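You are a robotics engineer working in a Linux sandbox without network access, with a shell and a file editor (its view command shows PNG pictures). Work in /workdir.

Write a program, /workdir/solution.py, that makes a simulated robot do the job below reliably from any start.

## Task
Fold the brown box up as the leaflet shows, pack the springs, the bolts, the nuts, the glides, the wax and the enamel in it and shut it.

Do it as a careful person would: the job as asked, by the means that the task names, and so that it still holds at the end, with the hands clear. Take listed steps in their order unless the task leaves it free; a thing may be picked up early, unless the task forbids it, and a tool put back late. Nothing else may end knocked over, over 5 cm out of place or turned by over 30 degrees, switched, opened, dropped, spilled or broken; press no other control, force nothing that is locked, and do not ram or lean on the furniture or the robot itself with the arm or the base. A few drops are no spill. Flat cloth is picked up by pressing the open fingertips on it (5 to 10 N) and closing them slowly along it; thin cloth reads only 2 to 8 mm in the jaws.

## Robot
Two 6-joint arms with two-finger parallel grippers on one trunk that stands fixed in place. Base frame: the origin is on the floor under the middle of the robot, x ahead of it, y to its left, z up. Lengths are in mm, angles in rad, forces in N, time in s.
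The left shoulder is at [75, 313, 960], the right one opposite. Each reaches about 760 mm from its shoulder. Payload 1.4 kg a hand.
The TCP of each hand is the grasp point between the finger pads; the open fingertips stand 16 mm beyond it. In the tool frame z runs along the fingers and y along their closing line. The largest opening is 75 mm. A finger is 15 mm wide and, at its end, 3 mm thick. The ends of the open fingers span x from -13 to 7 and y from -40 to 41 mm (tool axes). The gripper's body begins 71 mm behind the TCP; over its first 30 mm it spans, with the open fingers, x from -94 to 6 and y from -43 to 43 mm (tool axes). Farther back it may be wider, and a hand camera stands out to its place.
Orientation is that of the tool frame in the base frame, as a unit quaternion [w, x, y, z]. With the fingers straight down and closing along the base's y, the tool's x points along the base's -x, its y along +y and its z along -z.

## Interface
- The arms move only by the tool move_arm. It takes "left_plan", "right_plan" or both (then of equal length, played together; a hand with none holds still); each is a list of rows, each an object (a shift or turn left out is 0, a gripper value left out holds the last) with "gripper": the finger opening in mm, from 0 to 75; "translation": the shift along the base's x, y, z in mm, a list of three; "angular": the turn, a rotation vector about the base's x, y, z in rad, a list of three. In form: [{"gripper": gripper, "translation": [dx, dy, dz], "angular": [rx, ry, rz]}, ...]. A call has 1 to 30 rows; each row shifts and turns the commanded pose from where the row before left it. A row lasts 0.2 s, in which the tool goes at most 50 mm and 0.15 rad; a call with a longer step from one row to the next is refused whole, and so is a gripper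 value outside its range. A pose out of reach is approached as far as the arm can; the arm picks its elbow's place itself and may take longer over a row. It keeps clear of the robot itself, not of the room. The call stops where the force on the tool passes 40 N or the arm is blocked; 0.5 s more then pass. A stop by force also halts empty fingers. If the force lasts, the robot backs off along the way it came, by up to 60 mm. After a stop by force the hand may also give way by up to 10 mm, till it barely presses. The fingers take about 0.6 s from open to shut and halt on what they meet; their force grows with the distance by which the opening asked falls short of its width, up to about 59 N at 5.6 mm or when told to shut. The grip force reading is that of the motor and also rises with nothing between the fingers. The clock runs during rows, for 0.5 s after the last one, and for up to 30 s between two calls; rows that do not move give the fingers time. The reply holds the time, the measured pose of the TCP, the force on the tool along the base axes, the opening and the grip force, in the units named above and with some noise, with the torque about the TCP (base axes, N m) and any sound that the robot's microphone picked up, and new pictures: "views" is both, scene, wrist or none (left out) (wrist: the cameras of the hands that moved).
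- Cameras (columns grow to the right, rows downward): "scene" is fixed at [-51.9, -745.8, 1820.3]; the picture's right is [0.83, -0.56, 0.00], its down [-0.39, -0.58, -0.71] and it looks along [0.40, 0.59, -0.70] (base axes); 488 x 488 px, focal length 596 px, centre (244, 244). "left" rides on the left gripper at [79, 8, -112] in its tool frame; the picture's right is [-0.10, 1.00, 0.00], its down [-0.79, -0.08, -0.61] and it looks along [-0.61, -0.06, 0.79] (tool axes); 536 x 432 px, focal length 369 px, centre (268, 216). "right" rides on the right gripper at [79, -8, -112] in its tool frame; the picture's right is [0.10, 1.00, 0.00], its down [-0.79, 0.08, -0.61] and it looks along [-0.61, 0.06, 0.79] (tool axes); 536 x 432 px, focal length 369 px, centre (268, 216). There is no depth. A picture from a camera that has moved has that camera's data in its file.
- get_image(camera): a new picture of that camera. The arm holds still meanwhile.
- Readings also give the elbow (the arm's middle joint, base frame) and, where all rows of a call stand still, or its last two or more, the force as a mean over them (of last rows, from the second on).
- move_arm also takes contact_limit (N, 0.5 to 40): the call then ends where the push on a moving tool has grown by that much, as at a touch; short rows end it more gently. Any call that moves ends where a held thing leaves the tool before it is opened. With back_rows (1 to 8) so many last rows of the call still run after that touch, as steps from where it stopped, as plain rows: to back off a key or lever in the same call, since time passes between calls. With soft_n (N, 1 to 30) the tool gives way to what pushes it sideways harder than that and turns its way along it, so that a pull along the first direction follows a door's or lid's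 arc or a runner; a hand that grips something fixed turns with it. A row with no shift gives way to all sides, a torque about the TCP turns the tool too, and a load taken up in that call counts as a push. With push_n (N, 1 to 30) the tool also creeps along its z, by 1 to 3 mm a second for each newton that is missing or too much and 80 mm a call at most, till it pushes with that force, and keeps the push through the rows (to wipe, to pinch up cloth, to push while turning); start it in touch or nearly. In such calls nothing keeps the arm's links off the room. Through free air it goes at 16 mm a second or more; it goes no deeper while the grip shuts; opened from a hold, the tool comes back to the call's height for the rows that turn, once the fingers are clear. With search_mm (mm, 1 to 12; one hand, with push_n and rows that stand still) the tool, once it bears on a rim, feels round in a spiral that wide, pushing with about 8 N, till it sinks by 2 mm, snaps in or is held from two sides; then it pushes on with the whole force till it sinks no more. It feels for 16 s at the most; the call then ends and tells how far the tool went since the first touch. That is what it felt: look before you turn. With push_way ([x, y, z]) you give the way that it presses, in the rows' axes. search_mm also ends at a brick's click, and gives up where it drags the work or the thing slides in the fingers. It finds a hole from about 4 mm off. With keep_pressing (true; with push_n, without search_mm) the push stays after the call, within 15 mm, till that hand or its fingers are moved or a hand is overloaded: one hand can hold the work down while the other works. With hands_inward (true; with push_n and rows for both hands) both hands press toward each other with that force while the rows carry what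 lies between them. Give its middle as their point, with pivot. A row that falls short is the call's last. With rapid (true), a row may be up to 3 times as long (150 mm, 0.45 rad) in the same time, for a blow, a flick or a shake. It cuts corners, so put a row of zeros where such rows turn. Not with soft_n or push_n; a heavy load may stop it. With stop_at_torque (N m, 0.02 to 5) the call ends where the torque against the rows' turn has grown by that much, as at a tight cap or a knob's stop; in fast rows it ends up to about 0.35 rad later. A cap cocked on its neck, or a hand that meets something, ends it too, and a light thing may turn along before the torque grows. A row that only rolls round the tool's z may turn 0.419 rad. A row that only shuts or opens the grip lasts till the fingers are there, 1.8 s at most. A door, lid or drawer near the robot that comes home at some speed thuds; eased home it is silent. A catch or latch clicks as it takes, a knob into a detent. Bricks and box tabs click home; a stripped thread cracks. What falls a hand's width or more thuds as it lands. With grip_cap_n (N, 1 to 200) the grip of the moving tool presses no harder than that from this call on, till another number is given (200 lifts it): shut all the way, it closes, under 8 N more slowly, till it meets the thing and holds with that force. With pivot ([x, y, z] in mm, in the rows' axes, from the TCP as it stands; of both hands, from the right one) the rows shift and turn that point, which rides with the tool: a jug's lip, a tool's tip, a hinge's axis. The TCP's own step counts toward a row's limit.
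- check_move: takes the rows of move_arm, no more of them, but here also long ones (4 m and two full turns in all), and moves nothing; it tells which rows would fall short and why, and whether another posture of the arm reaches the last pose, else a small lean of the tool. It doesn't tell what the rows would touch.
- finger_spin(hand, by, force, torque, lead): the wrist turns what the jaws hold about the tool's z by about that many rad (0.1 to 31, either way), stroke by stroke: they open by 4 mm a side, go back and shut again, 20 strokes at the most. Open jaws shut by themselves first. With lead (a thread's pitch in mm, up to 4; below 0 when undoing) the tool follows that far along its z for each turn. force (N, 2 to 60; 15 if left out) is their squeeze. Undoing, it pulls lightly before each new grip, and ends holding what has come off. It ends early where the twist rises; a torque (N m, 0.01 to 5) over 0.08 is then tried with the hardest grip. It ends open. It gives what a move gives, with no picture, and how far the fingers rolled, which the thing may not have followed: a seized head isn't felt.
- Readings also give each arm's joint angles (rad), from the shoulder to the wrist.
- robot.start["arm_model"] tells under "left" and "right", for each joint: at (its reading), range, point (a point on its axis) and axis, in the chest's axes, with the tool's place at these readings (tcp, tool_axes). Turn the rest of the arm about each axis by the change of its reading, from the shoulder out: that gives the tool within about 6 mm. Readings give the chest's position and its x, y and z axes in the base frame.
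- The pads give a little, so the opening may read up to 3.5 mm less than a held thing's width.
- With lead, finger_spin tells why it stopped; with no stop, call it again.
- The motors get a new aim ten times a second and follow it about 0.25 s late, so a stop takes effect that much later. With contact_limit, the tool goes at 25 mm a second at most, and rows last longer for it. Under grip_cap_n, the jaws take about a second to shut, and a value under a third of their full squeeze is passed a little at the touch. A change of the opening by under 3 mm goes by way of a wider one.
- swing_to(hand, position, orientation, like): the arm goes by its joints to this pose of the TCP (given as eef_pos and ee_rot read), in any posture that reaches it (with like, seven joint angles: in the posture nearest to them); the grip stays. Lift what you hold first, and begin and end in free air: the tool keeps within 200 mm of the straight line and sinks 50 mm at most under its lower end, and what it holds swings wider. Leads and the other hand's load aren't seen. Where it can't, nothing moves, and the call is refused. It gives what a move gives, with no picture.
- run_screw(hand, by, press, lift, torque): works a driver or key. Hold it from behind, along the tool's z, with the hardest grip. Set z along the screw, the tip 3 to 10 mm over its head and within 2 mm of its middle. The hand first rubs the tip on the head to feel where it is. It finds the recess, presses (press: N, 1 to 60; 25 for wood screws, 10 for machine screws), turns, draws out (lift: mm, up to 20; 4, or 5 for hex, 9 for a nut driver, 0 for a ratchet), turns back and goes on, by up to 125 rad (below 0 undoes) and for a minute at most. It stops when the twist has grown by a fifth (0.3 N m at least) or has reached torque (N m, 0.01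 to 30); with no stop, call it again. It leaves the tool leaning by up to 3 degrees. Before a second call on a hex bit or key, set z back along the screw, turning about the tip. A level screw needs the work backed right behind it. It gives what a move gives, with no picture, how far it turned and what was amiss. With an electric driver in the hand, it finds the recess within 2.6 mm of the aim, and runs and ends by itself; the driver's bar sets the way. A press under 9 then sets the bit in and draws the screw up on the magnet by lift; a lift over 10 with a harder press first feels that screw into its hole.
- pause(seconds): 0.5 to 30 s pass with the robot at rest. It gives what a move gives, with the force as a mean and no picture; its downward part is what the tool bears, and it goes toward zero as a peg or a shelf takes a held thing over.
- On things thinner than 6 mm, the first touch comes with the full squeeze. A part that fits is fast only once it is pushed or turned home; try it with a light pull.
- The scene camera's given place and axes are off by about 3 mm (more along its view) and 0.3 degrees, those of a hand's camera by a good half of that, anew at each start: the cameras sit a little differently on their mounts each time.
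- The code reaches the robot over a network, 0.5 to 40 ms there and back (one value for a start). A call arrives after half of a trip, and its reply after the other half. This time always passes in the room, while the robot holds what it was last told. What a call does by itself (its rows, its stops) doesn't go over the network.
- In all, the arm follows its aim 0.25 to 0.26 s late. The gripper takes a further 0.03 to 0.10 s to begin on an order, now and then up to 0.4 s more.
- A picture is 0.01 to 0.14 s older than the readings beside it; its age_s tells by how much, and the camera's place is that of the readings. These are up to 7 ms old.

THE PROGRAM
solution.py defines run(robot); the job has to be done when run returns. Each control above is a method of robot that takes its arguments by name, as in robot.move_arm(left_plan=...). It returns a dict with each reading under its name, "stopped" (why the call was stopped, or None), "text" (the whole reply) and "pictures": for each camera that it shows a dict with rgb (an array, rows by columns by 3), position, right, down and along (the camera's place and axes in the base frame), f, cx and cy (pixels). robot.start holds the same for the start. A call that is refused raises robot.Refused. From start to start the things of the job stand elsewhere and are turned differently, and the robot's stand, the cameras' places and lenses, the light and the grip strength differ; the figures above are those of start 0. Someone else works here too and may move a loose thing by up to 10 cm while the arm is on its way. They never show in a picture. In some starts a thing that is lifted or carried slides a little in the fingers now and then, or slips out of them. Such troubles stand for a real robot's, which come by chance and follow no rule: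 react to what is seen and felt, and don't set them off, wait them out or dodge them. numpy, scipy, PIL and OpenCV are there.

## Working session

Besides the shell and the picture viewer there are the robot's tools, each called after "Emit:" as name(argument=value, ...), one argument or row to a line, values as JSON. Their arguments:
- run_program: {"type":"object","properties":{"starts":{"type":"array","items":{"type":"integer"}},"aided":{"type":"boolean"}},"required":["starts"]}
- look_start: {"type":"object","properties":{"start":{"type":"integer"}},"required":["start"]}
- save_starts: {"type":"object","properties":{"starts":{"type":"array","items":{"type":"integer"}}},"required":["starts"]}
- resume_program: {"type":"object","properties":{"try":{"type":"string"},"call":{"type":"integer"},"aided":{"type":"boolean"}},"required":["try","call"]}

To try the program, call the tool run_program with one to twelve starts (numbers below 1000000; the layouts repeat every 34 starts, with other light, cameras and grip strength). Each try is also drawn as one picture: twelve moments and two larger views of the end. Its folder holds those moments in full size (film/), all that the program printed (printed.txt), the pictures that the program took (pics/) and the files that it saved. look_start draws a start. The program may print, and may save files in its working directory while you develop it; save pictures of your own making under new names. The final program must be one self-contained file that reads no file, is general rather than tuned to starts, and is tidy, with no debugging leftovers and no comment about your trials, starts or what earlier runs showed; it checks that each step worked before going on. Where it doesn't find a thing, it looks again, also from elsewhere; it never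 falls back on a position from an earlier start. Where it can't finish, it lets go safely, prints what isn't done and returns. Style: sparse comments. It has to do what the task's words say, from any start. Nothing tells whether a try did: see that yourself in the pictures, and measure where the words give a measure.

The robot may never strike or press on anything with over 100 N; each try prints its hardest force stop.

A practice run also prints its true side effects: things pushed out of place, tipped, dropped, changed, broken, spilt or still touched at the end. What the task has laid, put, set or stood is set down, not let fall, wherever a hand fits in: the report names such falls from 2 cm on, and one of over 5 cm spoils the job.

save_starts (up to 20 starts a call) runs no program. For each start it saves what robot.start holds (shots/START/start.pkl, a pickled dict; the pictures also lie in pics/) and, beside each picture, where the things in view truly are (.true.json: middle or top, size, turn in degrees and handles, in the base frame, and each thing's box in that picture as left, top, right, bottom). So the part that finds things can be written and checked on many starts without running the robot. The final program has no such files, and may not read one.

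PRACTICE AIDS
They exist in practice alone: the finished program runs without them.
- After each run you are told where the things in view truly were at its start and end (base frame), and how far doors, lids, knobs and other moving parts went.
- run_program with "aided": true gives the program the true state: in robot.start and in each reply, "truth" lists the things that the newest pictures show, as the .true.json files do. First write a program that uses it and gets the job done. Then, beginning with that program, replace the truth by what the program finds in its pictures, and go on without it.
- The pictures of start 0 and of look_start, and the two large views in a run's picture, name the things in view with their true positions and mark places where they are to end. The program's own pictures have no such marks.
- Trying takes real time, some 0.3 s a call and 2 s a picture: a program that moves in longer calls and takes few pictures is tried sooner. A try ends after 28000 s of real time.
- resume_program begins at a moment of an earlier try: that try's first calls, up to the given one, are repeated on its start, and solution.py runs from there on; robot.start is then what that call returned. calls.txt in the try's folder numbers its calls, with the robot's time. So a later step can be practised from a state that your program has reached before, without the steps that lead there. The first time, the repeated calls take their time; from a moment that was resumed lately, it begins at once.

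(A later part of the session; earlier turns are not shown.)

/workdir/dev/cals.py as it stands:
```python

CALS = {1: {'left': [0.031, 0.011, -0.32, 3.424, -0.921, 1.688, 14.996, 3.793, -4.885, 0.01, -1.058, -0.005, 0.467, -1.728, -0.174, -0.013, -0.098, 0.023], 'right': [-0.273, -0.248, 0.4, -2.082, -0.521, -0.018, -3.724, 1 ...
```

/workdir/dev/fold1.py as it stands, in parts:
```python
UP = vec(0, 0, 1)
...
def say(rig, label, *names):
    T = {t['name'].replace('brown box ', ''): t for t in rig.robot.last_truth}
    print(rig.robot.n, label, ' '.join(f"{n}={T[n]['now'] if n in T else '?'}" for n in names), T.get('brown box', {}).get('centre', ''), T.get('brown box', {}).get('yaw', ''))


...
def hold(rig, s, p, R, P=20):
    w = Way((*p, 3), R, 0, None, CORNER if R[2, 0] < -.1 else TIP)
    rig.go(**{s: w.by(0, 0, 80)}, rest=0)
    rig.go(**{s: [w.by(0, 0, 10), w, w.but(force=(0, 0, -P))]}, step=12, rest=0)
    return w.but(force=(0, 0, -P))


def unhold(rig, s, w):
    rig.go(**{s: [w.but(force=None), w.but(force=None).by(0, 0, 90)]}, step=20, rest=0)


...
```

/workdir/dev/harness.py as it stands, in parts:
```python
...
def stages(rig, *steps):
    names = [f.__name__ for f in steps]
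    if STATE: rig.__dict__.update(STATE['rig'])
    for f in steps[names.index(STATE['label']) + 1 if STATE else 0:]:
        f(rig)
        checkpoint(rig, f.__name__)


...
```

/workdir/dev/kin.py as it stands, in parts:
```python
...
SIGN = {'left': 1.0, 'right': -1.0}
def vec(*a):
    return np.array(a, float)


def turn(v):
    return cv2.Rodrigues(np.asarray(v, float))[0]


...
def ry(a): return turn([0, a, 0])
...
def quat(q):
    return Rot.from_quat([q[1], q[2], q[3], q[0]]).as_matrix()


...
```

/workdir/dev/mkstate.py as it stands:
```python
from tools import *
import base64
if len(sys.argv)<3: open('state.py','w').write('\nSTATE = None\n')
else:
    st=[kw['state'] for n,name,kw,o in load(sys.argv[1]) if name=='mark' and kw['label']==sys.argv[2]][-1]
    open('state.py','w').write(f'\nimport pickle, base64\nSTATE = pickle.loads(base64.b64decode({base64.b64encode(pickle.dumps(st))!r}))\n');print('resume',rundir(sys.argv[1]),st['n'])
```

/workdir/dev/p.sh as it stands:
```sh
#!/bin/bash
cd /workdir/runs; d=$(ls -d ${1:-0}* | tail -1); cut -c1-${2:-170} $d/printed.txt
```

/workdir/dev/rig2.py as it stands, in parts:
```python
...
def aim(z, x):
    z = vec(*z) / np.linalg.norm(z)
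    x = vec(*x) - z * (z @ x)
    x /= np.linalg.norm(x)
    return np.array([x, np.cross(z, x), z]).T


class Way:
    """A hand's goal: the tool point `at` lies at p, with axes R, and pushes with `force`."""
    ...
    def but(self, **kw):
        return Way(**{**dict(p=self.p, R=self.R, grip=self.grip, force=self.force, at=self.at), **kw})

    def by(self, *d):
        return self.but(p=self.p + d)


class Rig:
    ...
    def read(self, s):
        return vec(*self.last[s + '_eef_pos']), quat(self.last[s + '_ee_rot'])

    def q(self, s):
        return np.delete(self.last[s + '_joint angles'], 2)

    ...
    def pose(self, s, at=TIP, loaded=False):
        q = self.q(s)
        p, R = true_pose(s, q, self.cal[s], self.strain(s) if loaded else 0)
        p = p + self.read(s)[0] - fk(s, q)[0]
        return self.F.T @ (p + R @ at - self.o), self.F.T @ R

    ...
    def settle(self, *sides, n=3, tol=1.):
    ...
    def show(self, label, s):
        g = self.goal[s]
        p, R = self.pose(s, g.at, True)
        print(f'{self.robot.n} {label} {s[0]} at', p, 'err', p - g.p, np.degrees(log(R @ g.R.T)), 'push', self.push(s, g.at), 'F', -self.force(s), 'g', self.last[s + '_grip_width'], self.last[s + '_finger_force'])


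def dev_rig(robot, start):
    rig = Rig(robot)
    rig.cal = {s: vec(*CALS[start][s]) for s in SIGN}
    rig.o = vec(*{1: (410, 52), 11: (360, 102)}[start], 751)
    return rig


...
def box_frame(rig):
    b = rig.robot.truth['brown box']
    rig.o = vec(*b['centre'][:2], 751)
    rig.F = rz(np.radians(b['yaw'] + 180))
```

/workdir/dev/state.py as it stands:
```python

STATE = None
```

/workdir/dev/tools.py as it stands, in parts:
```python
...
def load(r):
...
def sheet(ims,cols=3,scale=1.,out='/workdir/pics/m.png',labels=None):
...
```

View /workdir/pics/m.png

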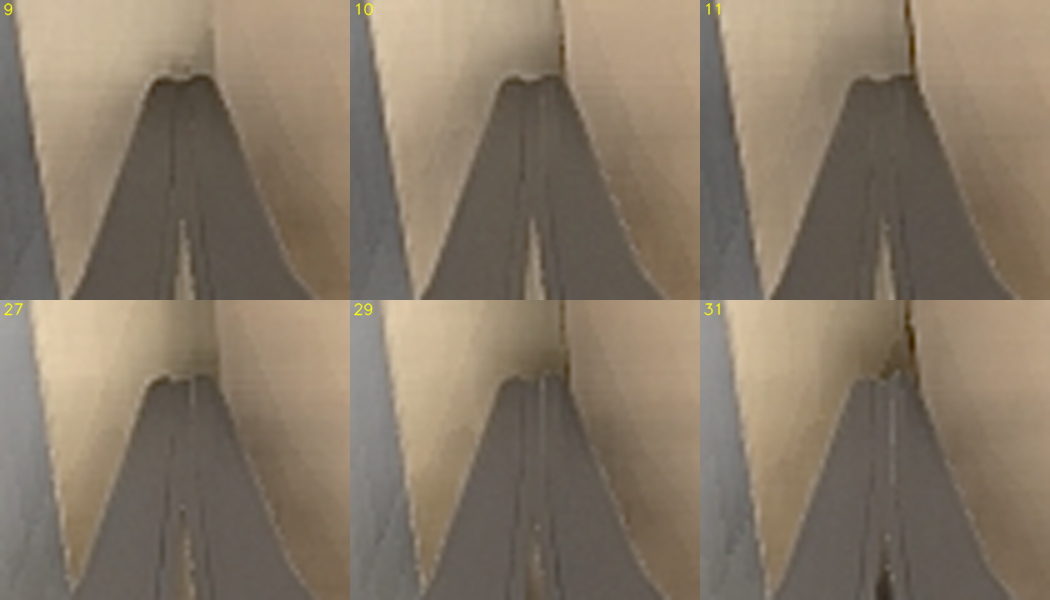

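```bash
cd /workdir/dev; cat > exp6.py <<'EOF'


def lift_edge(rig, s, h, hw, hinge, u, L, R0, name, N, grip, t0, lead):
    H = vec(*hinge, 1.5)
    axis = np.cross(u, UP)
    sd = -np.sign(R0[:, 1] @ u)
    at = (0, sd * 3, 14) if grip == 0 else (0, -sd * grip / 2, 14)

    def way(deg, f, down=0):
        t = np.radians(deg)
        R = turn(axis * np.radians(max(t0, deg + lead))) @ R0
        return Way(H + (L * np.cos(t) - 1.5 * np.sin(t)) * u + (L * np.sin(t) + 1.5 * np.cos(t)) * UP, R, grip, -u * f - UP * down, at)

    def go(w, **kw):
        f = w[-1].force * (1, 1, 0)
        rig.go(**{s: w, h: hw.but(force=hw.force - .5 * f)}, step=8, rot=.07, rest=0, **kw)
    rig.go(**{s: way(0, 0).by(*(u * 6 + UP * 60))}, grip_cap_n=10)
    rig.go(**{s: way(0, 0).by(*(u * 6 + UP * 6))}, step=20); rig.settle(s); rig.show('pre', s)
    go([way(0, 0).by(*u * 6), way(0, 0, 4).by(*u * 6)]); rig.show('down', s)
    go([way(0, N + 1, 3)]); rig.show('push', s)
    for d in (8, 16, 24, 32, 40):
        go([way(d, N)], views='wrist'); rig.show(str(d), s); say(rig, str(d), name)
        if (rig.pose(s, at, True)[0] - rig.goal[s].p) @ u < -12: break
    go([way(d, 0).by(*u * 8)]); rig.go(**{s: way(d, 0).by(*(u * 8 + UP * 40))}, views='wrist'); say(rig, 'rest', name)


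def near_try(rig):
    rig.go(left=Way((-150, 30, 110), aim(D, (-1, 1, 0)), 0), right=Way((0, -200, 130), aim(D, (-1, -1, 0)), 0), grip_cap_n=10)
    hw = hold(rig, 'right', (70, -40), aim((.1, .5, -.87), (-1, 0, 0)))
    lift_edge(rig, 'left', 'right', hw, (-101.6, 30), vec(-1, 0, 0), 53.1, aim(D, (0, 1, 0)), 'right side', 7, 0, 5, -5)
    unhold(rig, 'right', hw)
    box_frame(rig)


def far_try(rig):
    rig.go(left=Way((-60, 120, 110), aim(D, (-1, 1, 0)), 0), right=Way((-60, -150, 130), aim(D, (-1, -1, 0)), 0))
    rig.go(left=Way((120, 120, 110), aim((.25, 0, -1), (0, 1, 0)), 0))
    hw = hold(rig, 'right', (-60, -40), aim((.1, .5, -.87), (-1, 0, 0)))
    lift_edge(rig, 'left', 'right', hw, (101.6, 50), vec(1, 0, 0), 53.1, aim(D, (0, 1, 0)), 'left side', 7, 30, 15, 3)
    unhold(rig, 'right', hw)


def run(robot):
    rig = dev_rig(robot, 1)
    stages(rig, near_try, far_try)
EOF
./build.sh kin.py cals.py state.py rig2.py fold1.py exp6.py harness.py
```

```text
(no output)
```

Emit:
run_program(
  starts=[1],
  aided=true,
)

```text
start 1: the program ran to its end; ended at 55 s after 34 calls; force stops 0; side effects: none; picture: runs/023_start1/film.png
truly, at the start (base frame, mm): brown box middle [410.0, 52.0, 752.0], turned -180.0 degrees; springs middle [481.0, 409.0, 758.0], turned 53.0 degrees; brown box inside top [410.0, 50.0, 754.0], turned -180.0 degrees; bolts middle [496.0, 303.0, 761.0], turned -168.0 degrees; nuts middle [306.0, 376.0, 760.0], turned -105.0 degrees; glides middle [439.0, -501.0, 750.0], turned 39.0 degrees; wax middle [327.0, -497.0, 749.0], turned 58.0 degrees; enamel middle [229.0, -350.0, 756.0], turned 42.0 degrees; brown box right side middle [282.0, 52.0, 752.0], turned to 0.0 degrees (shut 90.0, open 0.0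); brown box right front ear middle [282.0, 174.0, 752.0], turned to -0.0 degrees (shut 90.0, open 0.0); brown box right back ear middle [282.0, -71.0, 752.0], turned to 0.0 degrees (shut 90.0, open 0.0); brown box front wall middle [410.0, 175.0, 752.0], turned to -0.0 degrees (shut 90.0, open 0.0); brown box lid flap middle [410.0, -303.0, 752.0], turned to 0.0 degrees (shut 90.0, open 0.0); brown box wall top middle [410.0, 205.0, 752.0], turned to 0.0 degrees (shut 90.0, open 0.0); brown box inner wall middle [410.0, 234.0, 752.0], turned to 0.0 degrees (shut 90.0, open 0.0); packing board middle [410.0, -30.0, 745.0], turned -90.0 degrees
truly, at the end (base frame, mm): brown box middle [411.0, 54.0, 752.0], turned 180.0 degrees; springs middle [481.0, 409.0, 758.0], turned 53.0 degrees; brown box inside top [411.0, 52.0, 754.0], turned 180.0 degrees; bolts middle [496.0, 303.0, 761.0], turned -168.0 degrees; nuts middle [306.0, 376.0, 760.0], turned -105.0 degrees; glides middle [439.0, -501.0, 750.0], turned 39.0 degrees; wax middle [327.0, -497.0, 749.0], turned 58.0 degrees; enamel middle [229.0, -350.0, 756.0], turned 42.0 degrees; brown box left side middle [539.0, 53.0, 752.0], turned to -0.0 degrees (shut 90.0, open 0.0); brown box left front ear middle [540.0, 175.0, 753.0], turned to 0.0 degrees (shut 90.0, open 0.0); brown box right side middle [284.0, 55.0, 760.0], turned to 15.4 degrees (shut 90.0, open 0.0); packing board middle [410.0, -30.0, 745.0], turned -90.0 degrees; brown box right back ear middle [283.0, -68.0, 760.0], turned to 0.0 degrees (shut 90.0, open 0.0); brown box back wall middle [410.0, -69.0, 753.0], turned to 0.1 degrees (shut 90.0, open 0.0); brown box front wall middle [412.0, 177.0, 753.0], turned to 0.0 degrees (shut 90.0,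 open 0.0); brown box wall top middle [413.0, 207.0, 753.0], turned to -0.0 degrees (shut 90.0, open 0.0)
truly, parts that move: brown box right side turns from 90 (shut) to 0 (open) degrees: 0 at the start, 0 to 41.2 on the way, 15.4 at the end; brown box right front ear turns from 90 (shut) to 0 (open) degrees: -0 at the start, -0 to -0 on the way, -0 at the end; brown box right back ear turns from 90 (shut) to 0 (open) degrees: 0 at the start, 0 to 0 on the way, 0 at the end; brown box front wall turns from 90 (shut) to 0 (open) degrees: -0 at the start, -0 to -0 on the way, 0 at the end; brown box lid flap turns from 90 (shut) to 0 (open) degrees: 0 at the start, 0 to 0 on the way, 0 at the end; brown box wall top turns from 90 (shut) to 0 (open) degrees: 0 at the start, 0 to 0 on the way, -0 at the end; brown box inner wall turns from 90 (shut) to 0 (open) degrees: 0 at the start, 0 to 0 on the way, -0 at the end; brown box lid turns from 90 (shut) to 0 (open) degrees: 0 at the start, 0 to 0 on the way, -0 at the end
8 pre l at [-161.5   30.7   10.1] err [-0.8  0.7  1.1] [ 0.2  0.2 -0.3] push [-0.  -0.1 -1.6] F [-0.8  1.3  1.1] g 0.0 0.0
9 down l at [-162.3   31.6    1.6] err [-1.6  1.6 -1.4] [ 0.4  0.2 -0.4] push [-0.1 -0.7  0.2] F [ 0.6 -2.  -7.6] g 0.0 0.2
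10 push l at [-154.5   34.3    1.1] err [ 0.2  4.3 -1.9] [ 0.7 -0.1  0.3] push [ 7.3 -1.   2. ] F [12.8 -2.5 -1.4] g 0.0 0.1
11 8 l at [-153.5   34.4    8.8] err [ 0.5  4.4 -1.5] [ 0.4 -0.1  0.1] push [ 6.4 -0.8  3.8] F [ 8.9 -0.3  3.9] g 0.0 0.1
11 8 right side=8.0 [410.0, 53.0, 752.0] 180.0
12 16 l at [-151.9   36.1   16.2] err [ 0.3  6.1 -1.4] [ 0.8 -0.4  0. ] push [ 6.5 -1.2  4.7] F [11.  -2.1  1.2] g 0.0 0.1
12 16 right side=16.3 [411.0, 53.0, 752.0] 180.0
13 24 l at [-148.6   36.3   24.2] err [ 0.9  6.3 -0.3] [ 0.7 -0.7 -0.2] push [ 6.6 -1.1  2.2] F [11.2 -4.  -0.2] g 0.0 0.1
13 24 right side=25.5 [411.0, 53.0, 752.0] 180.0
14 32 l at [-143.6   34.7   31. ] err [2.2 4.7 0.1] [ 1.  -0.6 -0.1] push [ 6.2 -0.9 -0.4] F [12.1 -3.7 -0.6] g 0.0 0.1
14 32 right side=33.2 [411.0, 53.0, 752.0] 180.0
15 40 l at [-140.2   34.9   36.7] err [ 1.1  4.9 -0.1] [ 0.7 -0.5  0. ] push [ 6.5 -0.8  0.5] F [10.2 -3.6 -1.9] g 0.0 0.0
15 40 right side=41.1 [411.0, 53.0, 752.0] 180.0
17 rest right side=15.4 [411.0, 53.0, 752.0] 180.0
  STOP None [('right hand out of reach, approached as far as the arm can', 'row 8 (row 8: the arm would meet the other arm; short by 4.0 mm and 0.0 rad)')]
== checkpoint near_try 18
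27 pre l at [156.7  54.7  13.1] err [-4.   4.7  4.1] [0.6 0.8 0.5] push [ 1.8  0.1 -2.2] F [ 1.4  1.6 -9.3] g 30.2 1.5
28 down l at [158.2  53.2  13.4] err [-2.5  3.2 10.4] [1.2 0.1 0.3] push [  4.4   0.4 -12.2] F [  5.7  -0.8 -20.1] g 30.0 0.0
29 push l at [155.3  48.9  12.9] err [ 0.6 -1.1  9.9] [ 0.5 -0.9 -0.1] push [ -4.5   1.1 -11.4] F [ -5.4   1.2 -14.9] g 28.9 0.0
30 8 l at [146.6  50.8  13.7] err [-7.4  0.8  3.3] [0.8 1.2 0.5] push [-2.5  0.8 -7.1] F [-2.5  0.4 -6.6] g 29.4 0.0
30 8 left side=0.0 [411.0, 54.0, 752.0] 180.0
31 16 l at [138.1  52.8  15.1] err [-14.1   2.8  -2.5] [1.  3.2 0.4] push [-2.2  0.4 -3.8] F [-6.2  2.7 -4.8] g 29.7 0.0
31 16 left side=0.0 [411.0, 54.0, 752.0] 180.0
33 rest left side=-0.0 [411.0, 54.0, 752.0] 180.0
== checkpoint far_try 34
```

```bash
/workdir/dev/p.sh | head -16
```

```text
8 pre l at [-161.5   30.7   10.1] err [-0.8  0.7  1.1] [ 0.2  0.2 -0.3] push [-0.  -0.1 -1.6] F [-0.8  1.3  1.1] g 0.0 0.0
9 down l at [-162.3   31.6    1.6] err [-1.6  1.6 -1.4] [ 0.4  0.2 -0.4] push [-0.1 -0.7  0.2] F [ 0.6 -2.  -7.6] g 0.0 0.2
10 push l at [-154.5   34.3    1.1] err [ 0.2  4.3 -1.9] [ 0.7 -0.1  0.3] push [ 7.3 -1.   2. ] F [12.8 -2.5 -1.4] g 0.0 0.1
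11 8 l at [-153.5   34.4    8.8] err [ 0.5  4.4 -1.5] [ 0.4 -0.1  0.1] push [ 6.4 -0.8  3.8] F [ 8.9 -0.3  3.9] g 0.0 0.1
11 8 right side=8.0 [410.0, 53.0, 752.0] 180.0
12 16 l at [-151.9   36.1   16.2] err [ 0.3  6.1 -1.4] [ 0.8 -0.4  0. ] push [ 6.5 -1.2  4.7] F [11.  -2.1  1.2] g 0.0 0.1
12 16 right side=16.3 [411.0, 53.0, 752.0] 180.0
13 24 l at [-148.6   36.3   24.2] err [ 0.9  6.3 -0.3] [ 0.7 -0.7 -0.2] push [ 6.6 -1.1  2.2] F [11.2 -4.  -0.2] g 0.0 0.1
13 24 right side=25.5 [411.0, 53.0, 752.0] 180.0
14 32 l at [-143.6   34.7   31. ] err [2.2 4.7 0.1] [ 1.  -0.6 -0.1] push [ 6.2 -0.9 -0.4] F [12.1 -3.7 -0.6] g 0.0 0.1
14 32 right side=33.2 [411.0, 53.0, 752.0] 180.0
15 40 l at [-140.2   34.9   36.7] err [ 1.1  4.9 -0.1] [ 0.7 -0.5  0. ] push [ 6.5 -0.8  0.5] F [10.2 -3.6 -1.9] g 0.0 0.0
15 40 right side=41.1 [411.0, 53.0, 752.0] 180.0
17 rest right side=15.4 [411.0, 53.0, 752.0] 180.0
  STOP None [('right hand out of reach, approached as far as the arm can', 'row 8 (row 8: the arm would meet the other arm; short by 4.0 mm and 0.0 rad)')]
== checkpoint near_try 18
```

```bash
cd /workdir/dev; cat > exp9.py <<'EOF'


def near_try(rig): pass


def near_dwell(rig):
    s, h, name, L, u = 'left', 'right', 'right side', 53.1, vec(-1, 0, 0)
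    H, R = vec(-101.6, 20, 1.5), aim(D, (0, 1, 0))
    rig.go(left=Way((-170, 20, 70), R, 0))
    hw = hold(rig, 'right', (70, -30), aim((.1, .5, -.87), (-1, 0, 0)))

    def way(deg, f):
        t = np.radians(deg)
        e, n = u * np.cos(t) + UP * np.sin(t), -u * np.sin(t) + UP * np.cos(t)
        if deg <= 100: return Way(H + L * e - 1.5 * n, R, 0, -u * f, (0, 5, 4))
        return Way(H + (L - 12) * e - 1.5 * n, R, 0, n * f, (0, 2.5, 16))

    def go(w, **kw):
        f = w[-1].force * (1, 1, 0)
        rig.go(**{s: w, h: hw.but(force=hw.force - .5 * f)}, step=8, rest=0, **kw)
    rig.go(**{s: way(15, 0).by(*(u * 6))}, step=12); rig.settle(s); rig.show('pre', s)
    go([way(15, 6), way(30, 6), way(45, 5), way(60, 4), way(75, 3)])
    for top, dwell in ((95, 0), (95, 30), (95, 90), (125, 0), (125, 60)):
        go([way(80, 2), way(top - 10, 2.5), way(top, 2.5)], views='wrist'); say(rig, 'top', name); rig.show('top', s)
        for k in range(dwell // 30): rig.last = rig.robot.pause(seconds=30)
        if dwell: go([way(top, 2.5)], views='wrist'); say(rig, 'held', name); rig.show('held', s)
        go([way(100, 1), way(80, 0), way(45, 0).by(*u * 5)], views='wrist'); say(rig, f'rest after {dwell}', name)
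    rig.go(**{s: way(45, 0).by(-10, 0, 50).but(force=None)})
    unhold(rig, 'right', hw)
    box_frame(rig)


def far_try(rig):
    rig.go(left=Way((-60, 120, 110), aim(D, (-1, 1, 0)), 0), right=Way((-60, -150, 130), aim(D, (-1, -1, 0)), 0))
    rig.go(left=Way((120, 120, 110), aim((.25, 0, -1), (0, 1, 0)), 0))
    hw = hold(rig, 'right', (-30, -60), aim((.1, .4, -.87), (-1, 0, 0)))
    lift_edge(rig, 'left', 'right', hw, (101.6, 50), vec(1, 0, 0), 53.1, aim(D, (0, 1, 0)), 'left side', 7, 0, 18, -5)
    rig.go(left=Way((170, 70, 110), aim((.4, 0, -1), (0, 1, 0)), 0))
    unhold(rig, 'right', hw)


def run(robot):
    rig = dev_rig(robot, 1)
    stages(rig, near_try, near_dwell, far_try)
EOF
python3 mkstate.py 023 near_try; ./build.sh kin.py cals.py state.py rig2.py fold1.py exp6.py exp9.py harness.py
```

```text
resume /workdir/runs/023_start1 18
```

Emit:
resume_program(
  try="023_start1",
  call=18,
  aided=true,
)

```text
start 1: the program ran to its end; ended at 284 s after 45 calls; force stops 0; side effects: none; picture: runs/024_start1/film.png
truly, at the start (base frame, mm): brown box middle [410.0, 52.0, 752.0], turned -180.0 degrees; springs middle [481.0, 409.0, 758.0], turned 53.0 degrees; brown box inside top [410.0, 50.0, 754.0], turned -180.0 degrees; bolts middle [496.0, 303.0, 761.0], turned -168.0 degrees; nuts middle [306.0, 376.0, 760.0], turned -105.0 degrees; glides middle [439.0, -501.0, 750.0], turned 39.0 degrees; wax middle [327.0, -497.0, 749.0], turned 58.0 degrees; enamel middle [229.0, -350.0, 756.0], turned 42.0 degrees; brown box right side middle [282.0, 52.0, 752.0], turned to 0.0 degrees (shut 90.0, open 0.0); brown box right front ear middle [282.0, 174.0, 752.0], turned to -0.0 degrees (shut 90.0, open 0.0); brown box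 right back ear middle [282.0, -71.0, 752.0], turned to 0.0 degrees (shut 90.0, open 0.0); brown box front wall middle [410.0, 175.0, 752.0], turned to -0.0 degrees (shut 90.0, open 0.0); brown box lid flap middle [410.0, -303.0, 752.0], turned to 0.0 degrees (shut 90.0, open 0.0); brown box wall top middle [410.0, 205.0, 752.0], turned to 0.0 degrees (shut 90.0, open 0.0); brown box inner wall middle [410.0, 234.0, 752.0], turned to 0.0 degrees (shut 90.0, open 0.0); packing board middle [410.0, -30.0, 745.0], turned -90.0 degrees
truly, at the end (base frame, mm): brown box middle [408.0, 61.0, 752.0], turned -180.0 degrees; springs middle [481.0, 411.0, 758.0], turned 53.0 degrees; brown box inside top [408.0, 59.0, 754.0], turned -180.0 degrees; bolts middle [496.0, 304.0, 761.0], turned -168.0 degrees; nuts middle [306.0, 377.0, 760.0], turned -105.0 degrees; glides middle [439.0, -501.0, 750.0], turned 39.0 degrees; wax middle [327.0, -497.0, 749.0], turned 58.0 degrees; enamel middle [228.0, -349.0, 755.0], turned 42.0 degrees; packing board middle [410.0, -29.0, 745.0], turned -90.0 degrees; brown box right back ear middle [299.0, -62.0, 778.0], turned to 0.0 degrees (shut 90.0, open 0.0); brown box back wall middle [409.0, -62.0, 753.0], turned to 0.1 degrees (shut 90.0, open 0.0); brown box right side middle [298.0, 60.0, 778.0], turned to 72.6 degrees (shut 90.0, open 0.0); brown box left front ear middle [535.0, 185.0, 753.0], turned to 0.1 degrees (shut 90.0, open 0.0); brown box left side middle [536.0, 62.0, 753.0], turned to 0.0 degrees (shut 90.0, open 0.0); box leaflet middle [739.0, 38.0, 873.0], turned -94.0 degrees; brown box left back ear middle [537.0, -60.0, 753.0], turned to 0.2 degrees (shut 90.0, open 0.0)
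truly, parts that move: brown box right side turns from 90 (shut) to 0 (open) degrees: 0 at the start, 0 to 123.1 on the way, 72.6 at the end; brown box right front ear turns from 90 (shut) to 0 (open) degrees: -0 at the start, -0 to -0 on the way, -0 at the end; brown box right back ear turns from 90 (shut) to 0 (open) degrees: 0 at the start, 0 to 0 on the way, 0 at the end; brown box front wall turns from 90 (shut) to 0 (open) degrees: -0 at the start, -0 to 0.1 on the way, -0 at the end; brown box lid flap turns from 90 (shut) to 0 (open) degrees: 0 at the start, 0 to 0 on the way, 0 at the end; brown box wall top turns from 90 (shut) to 0 (open) degrees: 0 at the start, 0 to 0 on the way, 0 at the end; brown box inner wall turns from 90 (shut) to 0 (open) degrees: 0 at the start, 0 to 0 on the way, -0 at the end; brown box lid turns from 90 (shut) to 0 (open) degrees: 0 at the start, -0.2 to 0 on the way, -0.2 at the end
5  2.5] g 0.0 0.0
26 top right side=77.4 [411.0, 54.0, 752.0] 180.0
26 top l at [-112.3   21.6   57.8] err [-13.8   1.6   3.2] [-0.   3.6  0.6] push [ 6.5  1.1 -6.6] F [  8.7  -0.1 -10.4] g 0.0 0.0
27 rest after 0 right side=37.9 [411.0, 54.0, 752.0] 180.0
28 top right side=83.6 [411.0, 54.0, 752.0] 180.0
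28 top l at [-107.5   19.6   57.1] err [-9.1 -0.4  2.6] [-0.5  2.5  0.4] push [ 5.4  1.2 -4.7] F [ 6.3 -0.1 -8. ] g 0.0 0.1
30 held right side=93.7 [411.0, 55.0, 752.0] 179.0
30 held l at [-98.7  20.4  56.3] err [-0.3  0.4  1.8] [-0.1  0.3 -0.1] push [ 3.1  0.2 -2.7] F [ 2.9 -0.1 -4.3] g 0.0 0.2
31 rest after 30 right side=54.5 [411.0, 55.0, 752.0] 179.0
32 top right side=96.0 [411.0, 55.0, 752.0] 179.0
32 top l at [-97.8  18.1  53.5] err [ 0.7 -1.9 -1. ] [-0.7 -0.2 -0.4] push [2.  0.4 1.8] F [ 5.6 -1.2 -0.1] g 0.0 0.1
36 held right side=96.6 [411.0, 57.0, 752.0] 179.0
36 held l at [-97.2  20.9  53.5] err [ 1.2  0.9 -1. ] [-0.1 -0.2 -0.4] push [ 1.7 -0.3  2.7] F [ 2.4  0.2 -0.9] g 0.0 0.2
37 rest after 90 right side=56.2 [411.0, 57.0, 752.0] 179.0
38 top right side=120.4 [411.0, 57.0, 752.0] 179.0
38 top l at [-83.   18.8  35.6] err [-3.8 -1.2 -0.4] [-0.7  0.6  0.3] push [ 2.5  0.7 -1.1] F [ 6.5 -0.2 -2.4] g 0.0 0.0
39 rest after 0 right side=61.8 [411.0, 57.0, 752.0] 179.0
40 top right side=120.6 [411.0, 57.0, 752.0] 179.0
40 top l at [-83.4  20.5  36.1] err [-4.2  0.5  0.1] [-0.8  0.2  0.3] push [ 2.3  0.6 -0.7] F [ 5.7 -1.1 -2.4] g 0.0 0.1
43 held right side=123.1 [411.0, 58.0, 752.0] 178.0
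43 held l at [-80.8  20.7  36.1] err [-1.5  0.7  0.1] [-0.6  0.3  0. ] push [ 2.1  0.2 -0.5] F [ 2.4  0.  -2.6] g 0.0 0.1
44 rest after 60 right side=72.8 [411.0, 58.0, 752.0] 178.0
== checkpoint near_dwell 46
55 pre l at [154.7  54.2   6.3] err [-6.   4.2 -2.7] [0.5 0.8 0.2] push [-0.9 -0.6  2.6] F [-2.2  0.7 -0.4] g 0.0 0.1
56 down l at [153.7  53.8  -0.3] err [-7.   3.8 -3.3] [0.3 0.6 0.2] push [-1.5 -0.4 -1. ] F [-1.6  1.3 -9.2] g 0.0 0.2
57 push l at [153.7  48.3   1.9] err [-1.  -1.7 -1.1] [-0.5 -0.5 -0.2] push [-9.3  0.5 -1.8] F [-12.4   2.3  -2.7] g 0.0 0.0
58 8 l at [148.5  53.4   7.2] err [-5.4  3.4 -3.2] [0.6 0.5 0. ] push [-7.7 -0.4  1.2] F [-11.8   1.    3.8] g 0.0 0.1
58 8 left side=6.4 [409.0, 60.0, 752.0] 180.0
59 16 l at [127.2  59.1   7.9] err [-25.    9.1  -9.7] [1.8 4.5 0.5] push [-5.2 -1.   3. ] F [-3.8  2.2  2.3] g 0.0 0.1
59 16 left side=0.0 [408.0, 61.0, 752.0] -180.0
61 rest left side=0.0 [408.0, 61.0, 752.0] -180.0
== checkpoint far_try 63
```

```bash
/workdir/dev/p.sh | head -24
```

```text
24 pre l at [-158.7   21.2   12.8] err [ 0.6  1.2 -1. ] [ 0.3 -0.2 -0.4] push [-0.3 -0.3  1.4] F [-0.6  0.5  2.5] g 0.0 0.0
26 top right side=77.4 [411.0, 54.0, 752.0] 180.0
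26 top l at [-112.3   21.6   57.8] err [-13.8   1.6   3.2] [-0.   3.6  0.6] push [ 6.5  1.1 -6.6] F [  8.7  -0.1 -10.4] g 0.0 0.0
27 rest after 0 right side=37.9 [411.0, 54.0, 752.0] 180.0
28 top right side=83.6 [411.0, 54.0, 752.0] 180.0
28 top l at [-107.5   19.6   57.1] err [-9.1 -0.4  2.6] [-0.5  2.5  0.4] push [ 5.4  1.2 -4.7] F [ 6.3 -0.1 -8. ] g 0.0 0.1
30 held right side=93.7 [411.0, 55.0, 752.0] 179.0
30 held l at [-98.7  20.4  56.3] err [-0.3  0.4  1.8] [-0.1  0.3 -0.1] push [ 3.1  0.2 -2.7] F [ 2.9 -0.1 -4.3] g 0.0 0.2
31 rest after 30 right side=54.5 [411.0, 55.0, 752.0] 179.0
32 top right side=96.0 [411.0, 55.0, 752.0] 179.0
32 top l at [-97.8  18.1  53.5] err [ 0.7 -1.9 -1. ] [-0.7 -0.2 -0.4] push [2.  0.4 1.8] F [ 5.6 -1.2 -0.1] g 0.0 0.1
36 held right side=96.6 [411.0, 57.0, 752.0] 179.0
36 held l at [-97.2  20.9  53.5] err [ 1.2  0.9 -1. ] [-0.1 -0.2 -0.4] push [ 1.7 -0.3  2.7] F [ 2.4  0.2 -0.9] g 0.0 0.2
37 rest after 90 right side=56.2 [411.0, 57.0, 752.0] 179.0
38 top right side=120.4 [411.0, 57.0, 752.0] 179.0
38 top l at [-83.   18.8  35.6] err [-3.8 -1.2 -0.4] [-0.7  0.6  0.3] push [ 2.5  0.7 -1.1] F [ 6.5 -0.2 -2.4] g 0.0 0.0
39 rest after 0 right side=61.8 [411.0, 57.0, 752.0] 179.0
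40 top right side=120.6 [411.0, 57.0, 752.0] 179.0
40 top l at [-83.4  20.5  36.1] err [-4.2  0.5  0.1] [-0.8  0.2  0.3] push [ 2.3  0.6 -0.7] F [ 5.7 -1.1 -2.4] g 0.0 0.1
43 held right side=123.1 [411.0, 58.0, 752.0] 178.0
43 held l at [-80.8  20.7  36.1] err [-1.5  0.7  0.1] [-0.6  0.3  0. ] push [ 2.1  0.2 -0.5] F [ 2.4  0.  -2.6] g 0.0 0.1
44 rest after 60 right side=72.8 [411.0, 58.0, 752.0] 178.0
== checkpoint near_dwell 46
55 pre l at [154.7  54.2   6.3] err [-6.   4.2 -2.7] [0.5 0.8 0.2] push [-0.9 -0.6  2.6] F [-2.2  0.7 -0.4] g 0.0 0.1
```

```bash
cd /workdir/dev; cat > exp7.py <<'EOF'

D = (0, 0, -1)
STICK = STICK * 0


def run(robot):
    rig = dev_rig(robot, 1)
    rig.go(left=Way((-20, 60, 110), aim(D, (-1, 1, 0)), 0), right=Way((0, -300, 130), aim(D, (-1, 0, 0)), 0), grip_cap_n=10)
    for w in (Way((160, 50, 30), aim((.32, 0, -1), (0, 1, 0))), Way((160, 50, 15), aim((.5, 0, -1), (0, 1, 0))), Way((-150, 30, 20), aim((-.1, 0, -1), (0, 1, 0))), Way((0, 100, 20), aim((0, -.5, -1), (-1, 0, 0)))):
        rig.go(left=w, rest=0)
        for t in (0, .5, 1, 2, 4, 8, 16):
            if t: rig.last = robot.pause(seconds=t)
            print(t, np.round(np.degrees(rig.aim['left'] - rig.q('left')), 2).tolist(), rig.pose('left')[0] - w.p)
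EOF
python3 mkstate.py; ./build.sh kin.py cals.py state.py rig2.py exp7.py harness.py
```

```text
(no output)
```

Emit:
run_program(
  starts=[1],
  aided=true,
)

```text
start 1: the program ran to its end; ended at 150 s after 29 calls; force stops 0; side effects: none; picture: runs/025_start1/film.png
truly, at the start (base frame, mm): brown box middle [410.0, 52.0, 752.0], turned -180.0 degrees; springs middle [481.0, 409.0, 758.0], turned 53.0 degrees; brown box inside top [410.0, 50.0, 754.0], turned -180.0 degrees; bolts middle [496.0, 303.0, 761.0], turned -168.0 degrees; nuts middle [306.0, 376.0, 760.0], turned -105.0 degrees; glides middle [439.0, -501.0, 750.0], turned 39.0 degrees; wax middle [327.0, -497.0, 749.0], turned 58.0 degrees; enamel middle [229.0, -350.0, 756.0], turned 42.0 degrees; brown box right side middle [282.0, 52.0, 752.0], turned to 0.0 degrees (shut 90.0, open 0.0); brown box right front ear middle [282.0, 174.0, 752.0], turned to -0.0 degrees (shut 90.0, open 0.0); brown box right back ear middle [282.0, -71.0, 752.0], turned to 0.0 degrees (shut 90.0, open 0.0); brown box front wall middle [410.0, 175.0, 752.0], turned to -0.0 degrees (shut 90.0, open 0.0); brown box lid flap middle [410.0, -303.0, 752.0], turned to 0.0 degrees (shut 90.0, open 0.0); brown box wall top middle [410.0, 205.0, 752.0], turned to 0.0 degrees (shut 90.0, open 0.0); brown box inner wall middle [410.0, 234.0, 752.0], turned to 0.0 degrees (shut 90.0, open 0.0); packing board middle [410.0, -30.0, 745.0], turned -90.0 degrees
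truly, at the end (base frame, mm): brown box middle [410.0, 52.0, 752.0], turned -180.0 degrees; springs middle [481.0, 409.0, 758.0], turned 53.0 degrees; brown box inside top [410.0, 50.0, 754.0], turned -180.0 degrees; bolts middle [496.0, 303.0, 761.0], turned -168.0 degrees; nuts middle [306.0, 376.0, 760.0], turned -105.0 degrees; enamel middle [229.0, -350.0, 756.0], turned 42.0 degrees; brown box front wall middle [410.0, 175.0, 752.0], turned to -0.0 degrees (shut 90.0, open 0.0); brown box wall top middle [410.0, 205.0, 752.0], turned to 0.0 degrees (shut 90.0, open 0.0); brown box inner wall middle [410.0, 234.0, 752.0], turned to 0.0 degrees (shut 90.0, open 0.0); brown box right front ear middle [282.0, 174.0, 752.0], turned to -0.0 degrees (shut 90.0, open 0.0); brown box left front ear middle [538.0, 174.0, 752.0], turned to -0.0 degrees (shut 90.0, open 0.0); brown box lid flap middle [410.0, -303.0, 752.0], turned to 0.0 degrees (shut 90.0, open 0.0); brown box lid middle [410.0, -189.0, 752.0], turned to 0.0 degrees (shut 90.0, open 0.0); brown box right side middle [282.0, 52.0, 752.0], turned to 0.0 degrees (shut 90.0, open 0.0); brown box left side middle [538.0, 52.0, 752.0], turned to 0.0 degrees (shut 90.0, open 0.0); brown box right lid wing middle [292.0, -193.0, 752.0], turned to 0.0 degrees (shut 90.0, open 0.0)
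truly, parts that move: brown box right side turns from 90 (shut) to 0 (open) degrees: 0 at the start, 0 to 0 on the way, 0 at the end; brown box right front ear turns from 90 (shut) to 0 (open) degrees: -0 at the start, -0 to -0 on the way, -0 at the end; brown box right back ear turns from 90 (shut) to 0 (open) degrees: 0 at the start, 0 to 0 on the way, 0 at the end; brown box front wall turns from 90 (shut) to 0 (open) degrees: -0 at the start, -0 to -0 on the way, -0 at the end; brown box lid flap turns from 90 (shut) to 0 (open) degrees: 0 at the start, 0 to 0 on the way, 0 at the end; brown box wall top turns from 90 (shut) to 0 (open) degrees: 0 at the start, 0 to 0 on the way, 0 at the end; brown box inner wall turns from 90 (shut) to 0 (open) degrees: 0 at the start, 0 to 0 on the way, 0 at the end; brown box lid turns from 90 (shut) to 0 (open) degrees: 0 at the start, 0 to 0 on the way, 0 at the end
0 [-0.13, 0.23, 0.09, -1.2, 0.42, -1.83] [-6.  -0.9  0.7]
0.5 [-0.13, 0.23, 0.21, -0.8, 0.42, -0.63] [-3.1 -1.6  1.4]
1 [-0.13, 0.23, 0.21, -0.8, 0.42, -0.63] [-3.  -1.6  1.3]
2 [-0.13, 0.11, 0.21, -0.8, 0.42, -0.63] [-2.9 -1.5  1.3]
4 [-0.07, 0.11, 0.27, -0.68, 0.42, -0.63] [-2.7 -1.5  1.2]
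8 [-0.07, -0.0, 0.27, -0.68, 0.42, -0.63] [-2.6 -1.4  0.9]
16 [-0.07, -0.0, 0.27, -0.68, 0.36, -0.51] [-2.4 -1.   0.4]
0 [-0.14, -0.53, 0.59, -2.8, 0.8, -0.57] [-10.2   2.   -6.7]
0.5 [-0.14, -0.47, 0.42, -0.8, 0.4, -0.45] [-3.5 -1.1 -4.2]
1 [-0.14, -0.47, 0.42, -0.8, 0.4, -0.45] [-3.4 -1.1 -4.1]
2 [-0.14, -0.47, 0.42, -0.8, 0.4, -0.45] [-3.4 -1.1 -3.9]
4 [-0.14, -0.47, 0.42, -0.8, 0.4, -0.45] [-3.5 -0.9 -3.5]
8 [-0.14, -0.36, 0.3, -0.8, 0.4, -0.45] [-3.3 -0.9 -3. ]
16 [-0.14, -0.24, 0.3, -0.68, 0.4, -0.45] [-2.9 -1.1 -2.2]
0 [-0.0, -0.22, 0.16, -0.07, -0.69, 1.03] [ 2.7  1.4 -0.3]
0.5 [-0.12, -0.17, 0.05, -0.13, -0.4, 0.46] [0.8 0.7 0.1]
1 [-0.12, -0.05, 0.05, -0.13, -0.4, 0.46] [0.8 0.7 0.1]
2 [-0.12, -0.05, 0.05, -0.13, -0.4, 0.46] [0.7 0.8 0.1]
4 [-0.12, -0.05, 0.05, -0.13, -0.4, 0.46] [0.7 0.8 0.2]
8 [-0.12, 0.06, -0.01, -0.13, -0.29, 0.46] [0.6 0.7 0.4]
16 [-0.12, 0.06, -0.01, -0.13, -0.29, 0.34] [0.7 0.4 0.9]
0 [-0.15, 0.26, -0.14, -0.6, -0.71, 1.32] [-2.1  2.4 -0. ]
0.5 [-0.15, 0.09, 0.2, -0.55, -0.42, 0.63] [-0.7  0.8  0.4]
1 [-0.15, 0.09, 0.26, -0.55, -0.42, 0.63] [-0.6  0.8  0.3]
2 [-0.15, 0.09, 0.26, -0.55, -0.42, 0.63] [-0.5  0.7  0.3]
4 [-0.15, -0.02, 0.26, -0.55, -0.42, 0.63] [-0.3  0.6  0.4]
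8 [-0.15, -0.02, 0.38, -0.55, -0.42, 0.51] [-0.1  0.5  0.2]
16 [-0.15, -0.14, 0.38, -0.55, -0.3, 0.51] [-0.3  0.4  0.3]
```

```bash
cd /workdir/dev; cat fit0.py; cat > hand.py <<'EOF'


def grid(xs, ys, zs):
    return np.stack(np.meshgrid(xs, ys, zs), -1).reshape(-1, 3)


def finger_cloud():
    pts = []
    for z, back, thick in ((16, -6, 3), (6, -16, 5), (-6, -28, 7), (-18, -40, 10), (-30, -52, 14), (-45, -82, 20), (-60, -92, 25)):
        pts += [(x, y, z) for x in np.linspace(back, 6, 2 + int(-back / 22)) for y in (0, thick)]
    return np.array(pts)


FINGER = finger_cloud()
PALM = np.r_[grid(np.linspace(-94, 6, 6), np.linspace(-43, 43, 5), (-71, -101)),
             [(-44 + 34 * np.cos(a), 34 * np.sin(a), z) for a in np.arange(8) * np.pi / 4 for z in (-125, -150, -175, -200)],
             grid((20, 42), (-15, 15), (-100, -125))]
CAMERA = grid((-20, 0, 20), (-22, 0, 22), (-24, 2)) @ ry(-.66).T + (79, 0, -112)


def hand_cloud(side, grip):
    f = FINGER + (0, grip / 2, 0)
    f[:, 1] = np.minimum(f[:, 1], 50)
    return np.r_[f, f * (1, -1, 1), PALM, CAMERA + (0, 8 * SIGN[side], 0)]
EOF
cat > t9.py <<'EOF'
from tools import *
from kin import *
exec(open('hand.py').read())
ims=[]
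for r in ('020','024','023'):
  L=load(r)
  for n,_,_,o in L:
    if 'scene' in o.get('pictures',{}) and n==0:
        c=o['pictures']['scene'];im=cv2.resize(c['rgb'],None,fx=4,fy=4,interpolation=cv2.INTER_CUBIC)
        for s in SIGN:
            P=hand_cloud(s,o[s+'_grip_width'])@quat(o[s+'_ee_rot']).T+o[s+'_eef_pos']
            Q=(P-c['position'])@np.array([c['right'],c['down'],c['along']]).T
            uv=(Q[:,:2]/Q[:,2:]*c['f']+(c['cx'],c['cy']))*4
            I=np.clip((im/255.)**.6*255,0,255).astype(np.uint8)
            for u in uv: cv2.circle(I,tuple(int(a) for a in u),2,(0,255,0),-1)
            m=np.clip(uv.mean(0).astype(int),280,488*4-280)
            ims.append(I[m[1]-280:m[1]+280,m[0]-280:m[0]+280])
  break
sheet(ims,2,1)
EOF
python3 t9.py
```

```text
from kin import *
BOARD_Z, CARD_Z = 751.0, 754.0
HALF = [(0,206.3),(38,206.3),None,(75,206.3),(96.8,206.3),(97.8,156),None,(104,153.1),(142.3,153.1),(152.8,132),(152.8,95),None,(154.7,92),(154.7,-92),None,(152.8,-95),(152.8,-132),(142.3,-153.1),(104,-153.1),None,
        (100,-157.8),(108,-163),(122.8,-176.5),(142.4,-204),(142.3,-310),(97,-325.8),None,(92,-333),(81,-378),(0,-378)]
CREASES = [((101.6,-90),(101.6,90)),((97,-160),(97,-320)),((0,96.3),(97,96.3)),((0,-96.6),(97,-96.6)),((0,-149.7),(95,-149.7)),((0,-332.3),(88,-332.3)),((106,93.3),(150,93.3)),((106,-93.3),(150,-93.3)),((0,153.5),(95,153.5))]
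def model(step=8):
    S=[]
    def add(a,b,z,kind,i):
        a,b=vec(*a),vec(*b);L=np.linalg.norm(b-a);n=max(1,int(L/step));t=(b-a)/L
        for u in (np.arange(n)+.5)/n:
            p=a+(b-a)*u
            for m in (1,-1): S.append((m*p[0],p[1],z,m*t[0],t[1],0,-m*t[1],t[0],0,kind,i))
    i=0
    for a,b in zip(HALF[:-1],HALF[1:]):
        if a and b: add(a,b,CARD_Z,0,i);i+=1
    for a,b in CREASES: add(a,b,CARD_Z,1,i);i+=1
    bd=[(0,347.3),(170,347.3),(170,-511.6),(0,-511.6)]
    for a,b in zip(bd[:-1],bd[1:]): add(a,b,BOARD_Z,2,i);i+=1
    S=np.array(S);return S[:,:3],S[:,3:6],S[:,6:9],S[:,9].astype(int),S[:,10].astype(int)
def campose(p): return vec(*p['position']),np.array([p['right'],p['down'],p['along']]).T
def project(p,c,R,P):
    d=(P-c)@R;z=np.maximum(d[...,2],1e-3)
    return np.stack([p['cx']-.5+p['f']*d[...,0]/z,p['cy']-.5+p['f']*d[...,1]/z],-1),d[...,2]
def planes(rgb):
    f=np.log(rgb.astype(np.float32)+8)
    lum=f.mean(2);yel=f[...,0]*.5+f[...,1]*.5-f[...,2]
    dark=cv2.morphologyEx((rgb.max(2)<85).astype(np.uint8),cv2.MORPH_OPEN,np.ones((7,7)))
    dark=cv2.dilate(dark,np.ones((9,9)))
    return np.dstack([lum,yel,dark.astype(np.float32)])
from scipy.ndimage import gaussian_filter1d as g1
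def responses(p,img,c,R,P,T,N,K,half):
    uv,z=project(p,c,R,P)
    t=project(p,c,R,P+T)[0]-uv;t/=np.linalg.norm(t,axis=1)[:,None]+1e-9
    n=np.c_[-t[:,1],t[:,0]];sc=((project(p,c,R,P+N)[0]-uv)*n).sum(1);n*=np.sign(sc)[:,None];sc=abs(sc)
    h,w=img.shape[:2]
    ok=np.flatnonzero((z>40)&(uv[:,0]>2)&(uv[:,0]<w-3)&(uv[:,1]>2)&(uv[:,1]<h-3)&(sc>.3))
    uv,t,n,sc,K=uv[ok],t[ok],n[ok],sc[ok],K[ok]
    pad=10;o=np.arange(-half-pad,half+pad+1)
    pr=0
    for a in (-4,-2,0,2,4):
        g=(uv[:,None]+o[None,:,None]*n[:,None]+a*t[:,None]).astype(np.float32)
        pr=pr+cv2.remap(img,g[...,0],g[...,1],cv2.INTER_LINEAR,borderMode=cv2.BORDER_CONSTANT,borderValue=(4,0,1))/5
    bad=g1(pr[...,2],1.5,1)>.02
    r=np.zeros(pr.shape[:2])
    r[K==0]=g1(pr[K==0,:,0],1.1,1,order=1)/.03
    r[K==2]=-g1(pr[K==2,:,1],1.2,1,order=1)/.06
    for s in (1.2,1.8,2.7,4):
        m=(K==1)&(np.argmin(abs(np.log(sc[:,None]*1.8/vec(1.2,1.8,2.7,4))),1)==[1.2,1.8,2.7,4].index(s))
        if m.any(): r[m]=g1(pr[m,:,0]-pr[m,:,0].mean(1,keepdims=True),s,1,order=2)*s*s/.025
    r[bad]=0
    return ok,uv,n,r[:,pad:-pad],sc
def fit(p,c,R,M,wide=45):
    P,T,N,K,I=M;img=planes(p['rgb'])
    c0,R0=c.copy(),R.copy()
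    if wide:
        best=[]
        for roll in np.radians([-4.5,-3,-1.5,0,1.5,3,4.5]):
            R1=R@rz(roll)
            ok,uv,n,r,sc=responses(p,img,c,R1,P,T,N,K,int(wide*1.9))
            r=g1(np.clip(r,0,1),2,1);r-=r.mean(1,keepdims=True)
            x=(uv-[p['cx'],p['cy']])/p['f']
            Ja=n[:,0]*x[:,0]*x[:,1]+n[:,1]*(1+x[:,1]**2);Jb=-n[:,0]*(1+x[:,0]**2)-n[:,1]*x[:,0]*x[:,1]
            g=np.arange(-wide,wide+1,2.);A,B=[a.ravel() for a in np.meshgrid(g,g)]
            idx=np.clip(np.rint(A[:,None]*Ja+B[:,None]*Jb).astype(int)+r.shape[1]//2,0,r.shape[1]-1)
            s=r[np.arange(len(r))[None],idx].sum(1);k=s.argmax()
            best.append((s[k],R1@turn([A[k]/p['f'],B[k]/p['f'],0])))
        R=max(best,key=lambda b:b[0])[1]
    for half in (12,9,7,5,4,3,3,3):
        ok,uv,n,r,sc=responses(p,img,c,R,P,T,N,K,half)
        o=np.arange(-half,half+1);k=(np.minimum(r,2+.01*r)*np.exp(-.5*(o/half)**2)).argmax(1);a=np.arange(len(r))
        good=(k>0)&(k<2*half)&(r[a,k]>.3);k=np.clip(k,1,2*half-1)
        den=r[a,k-1]-2*r[a,k]+r[a,k+1]
        e=o[k]+np.clip(.5*(r[a,k-1]-r[a,k+1])/np.minimum(den,-1e-6),-1,1)
        J=np.zeros((len(r),6))
        for j in range(6):
            d=np.zeros(6);d[j]=1
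            J[:,j]=((project(p,c+d[:3],turn(d[3:]*.003)@R,P[ok])[0]-uv)*n).sum(1)
        w0=good*np.clip(r[a,k],0,1);x=np.zeros(6)
        pri=vec(*[1/15**2]*3,*[1/30**2]*3);x0=np.r_[c0-c,log(R0@R.T)/.003]
        for it in range(5):
            w=w0/(1+((e-J@x)/(half/4))**2)
            H=J.T@(J*w[:,None]);x=np.linalg.solve(H+np.diag(pri),J.T@(w*e)+pri*x0)
        c=c+x[:3];R=turn(x[3:]*.003)@R
    e=e-J@x
    return dict(c=c,R=R,H=H,ok=ok,e=e,w=w,sc=sc,uv=uv,n=n,inl=int((good&(abs(e)<1.2)).sum()),vis=int((abs(r).max(1)>0).sum()))
```

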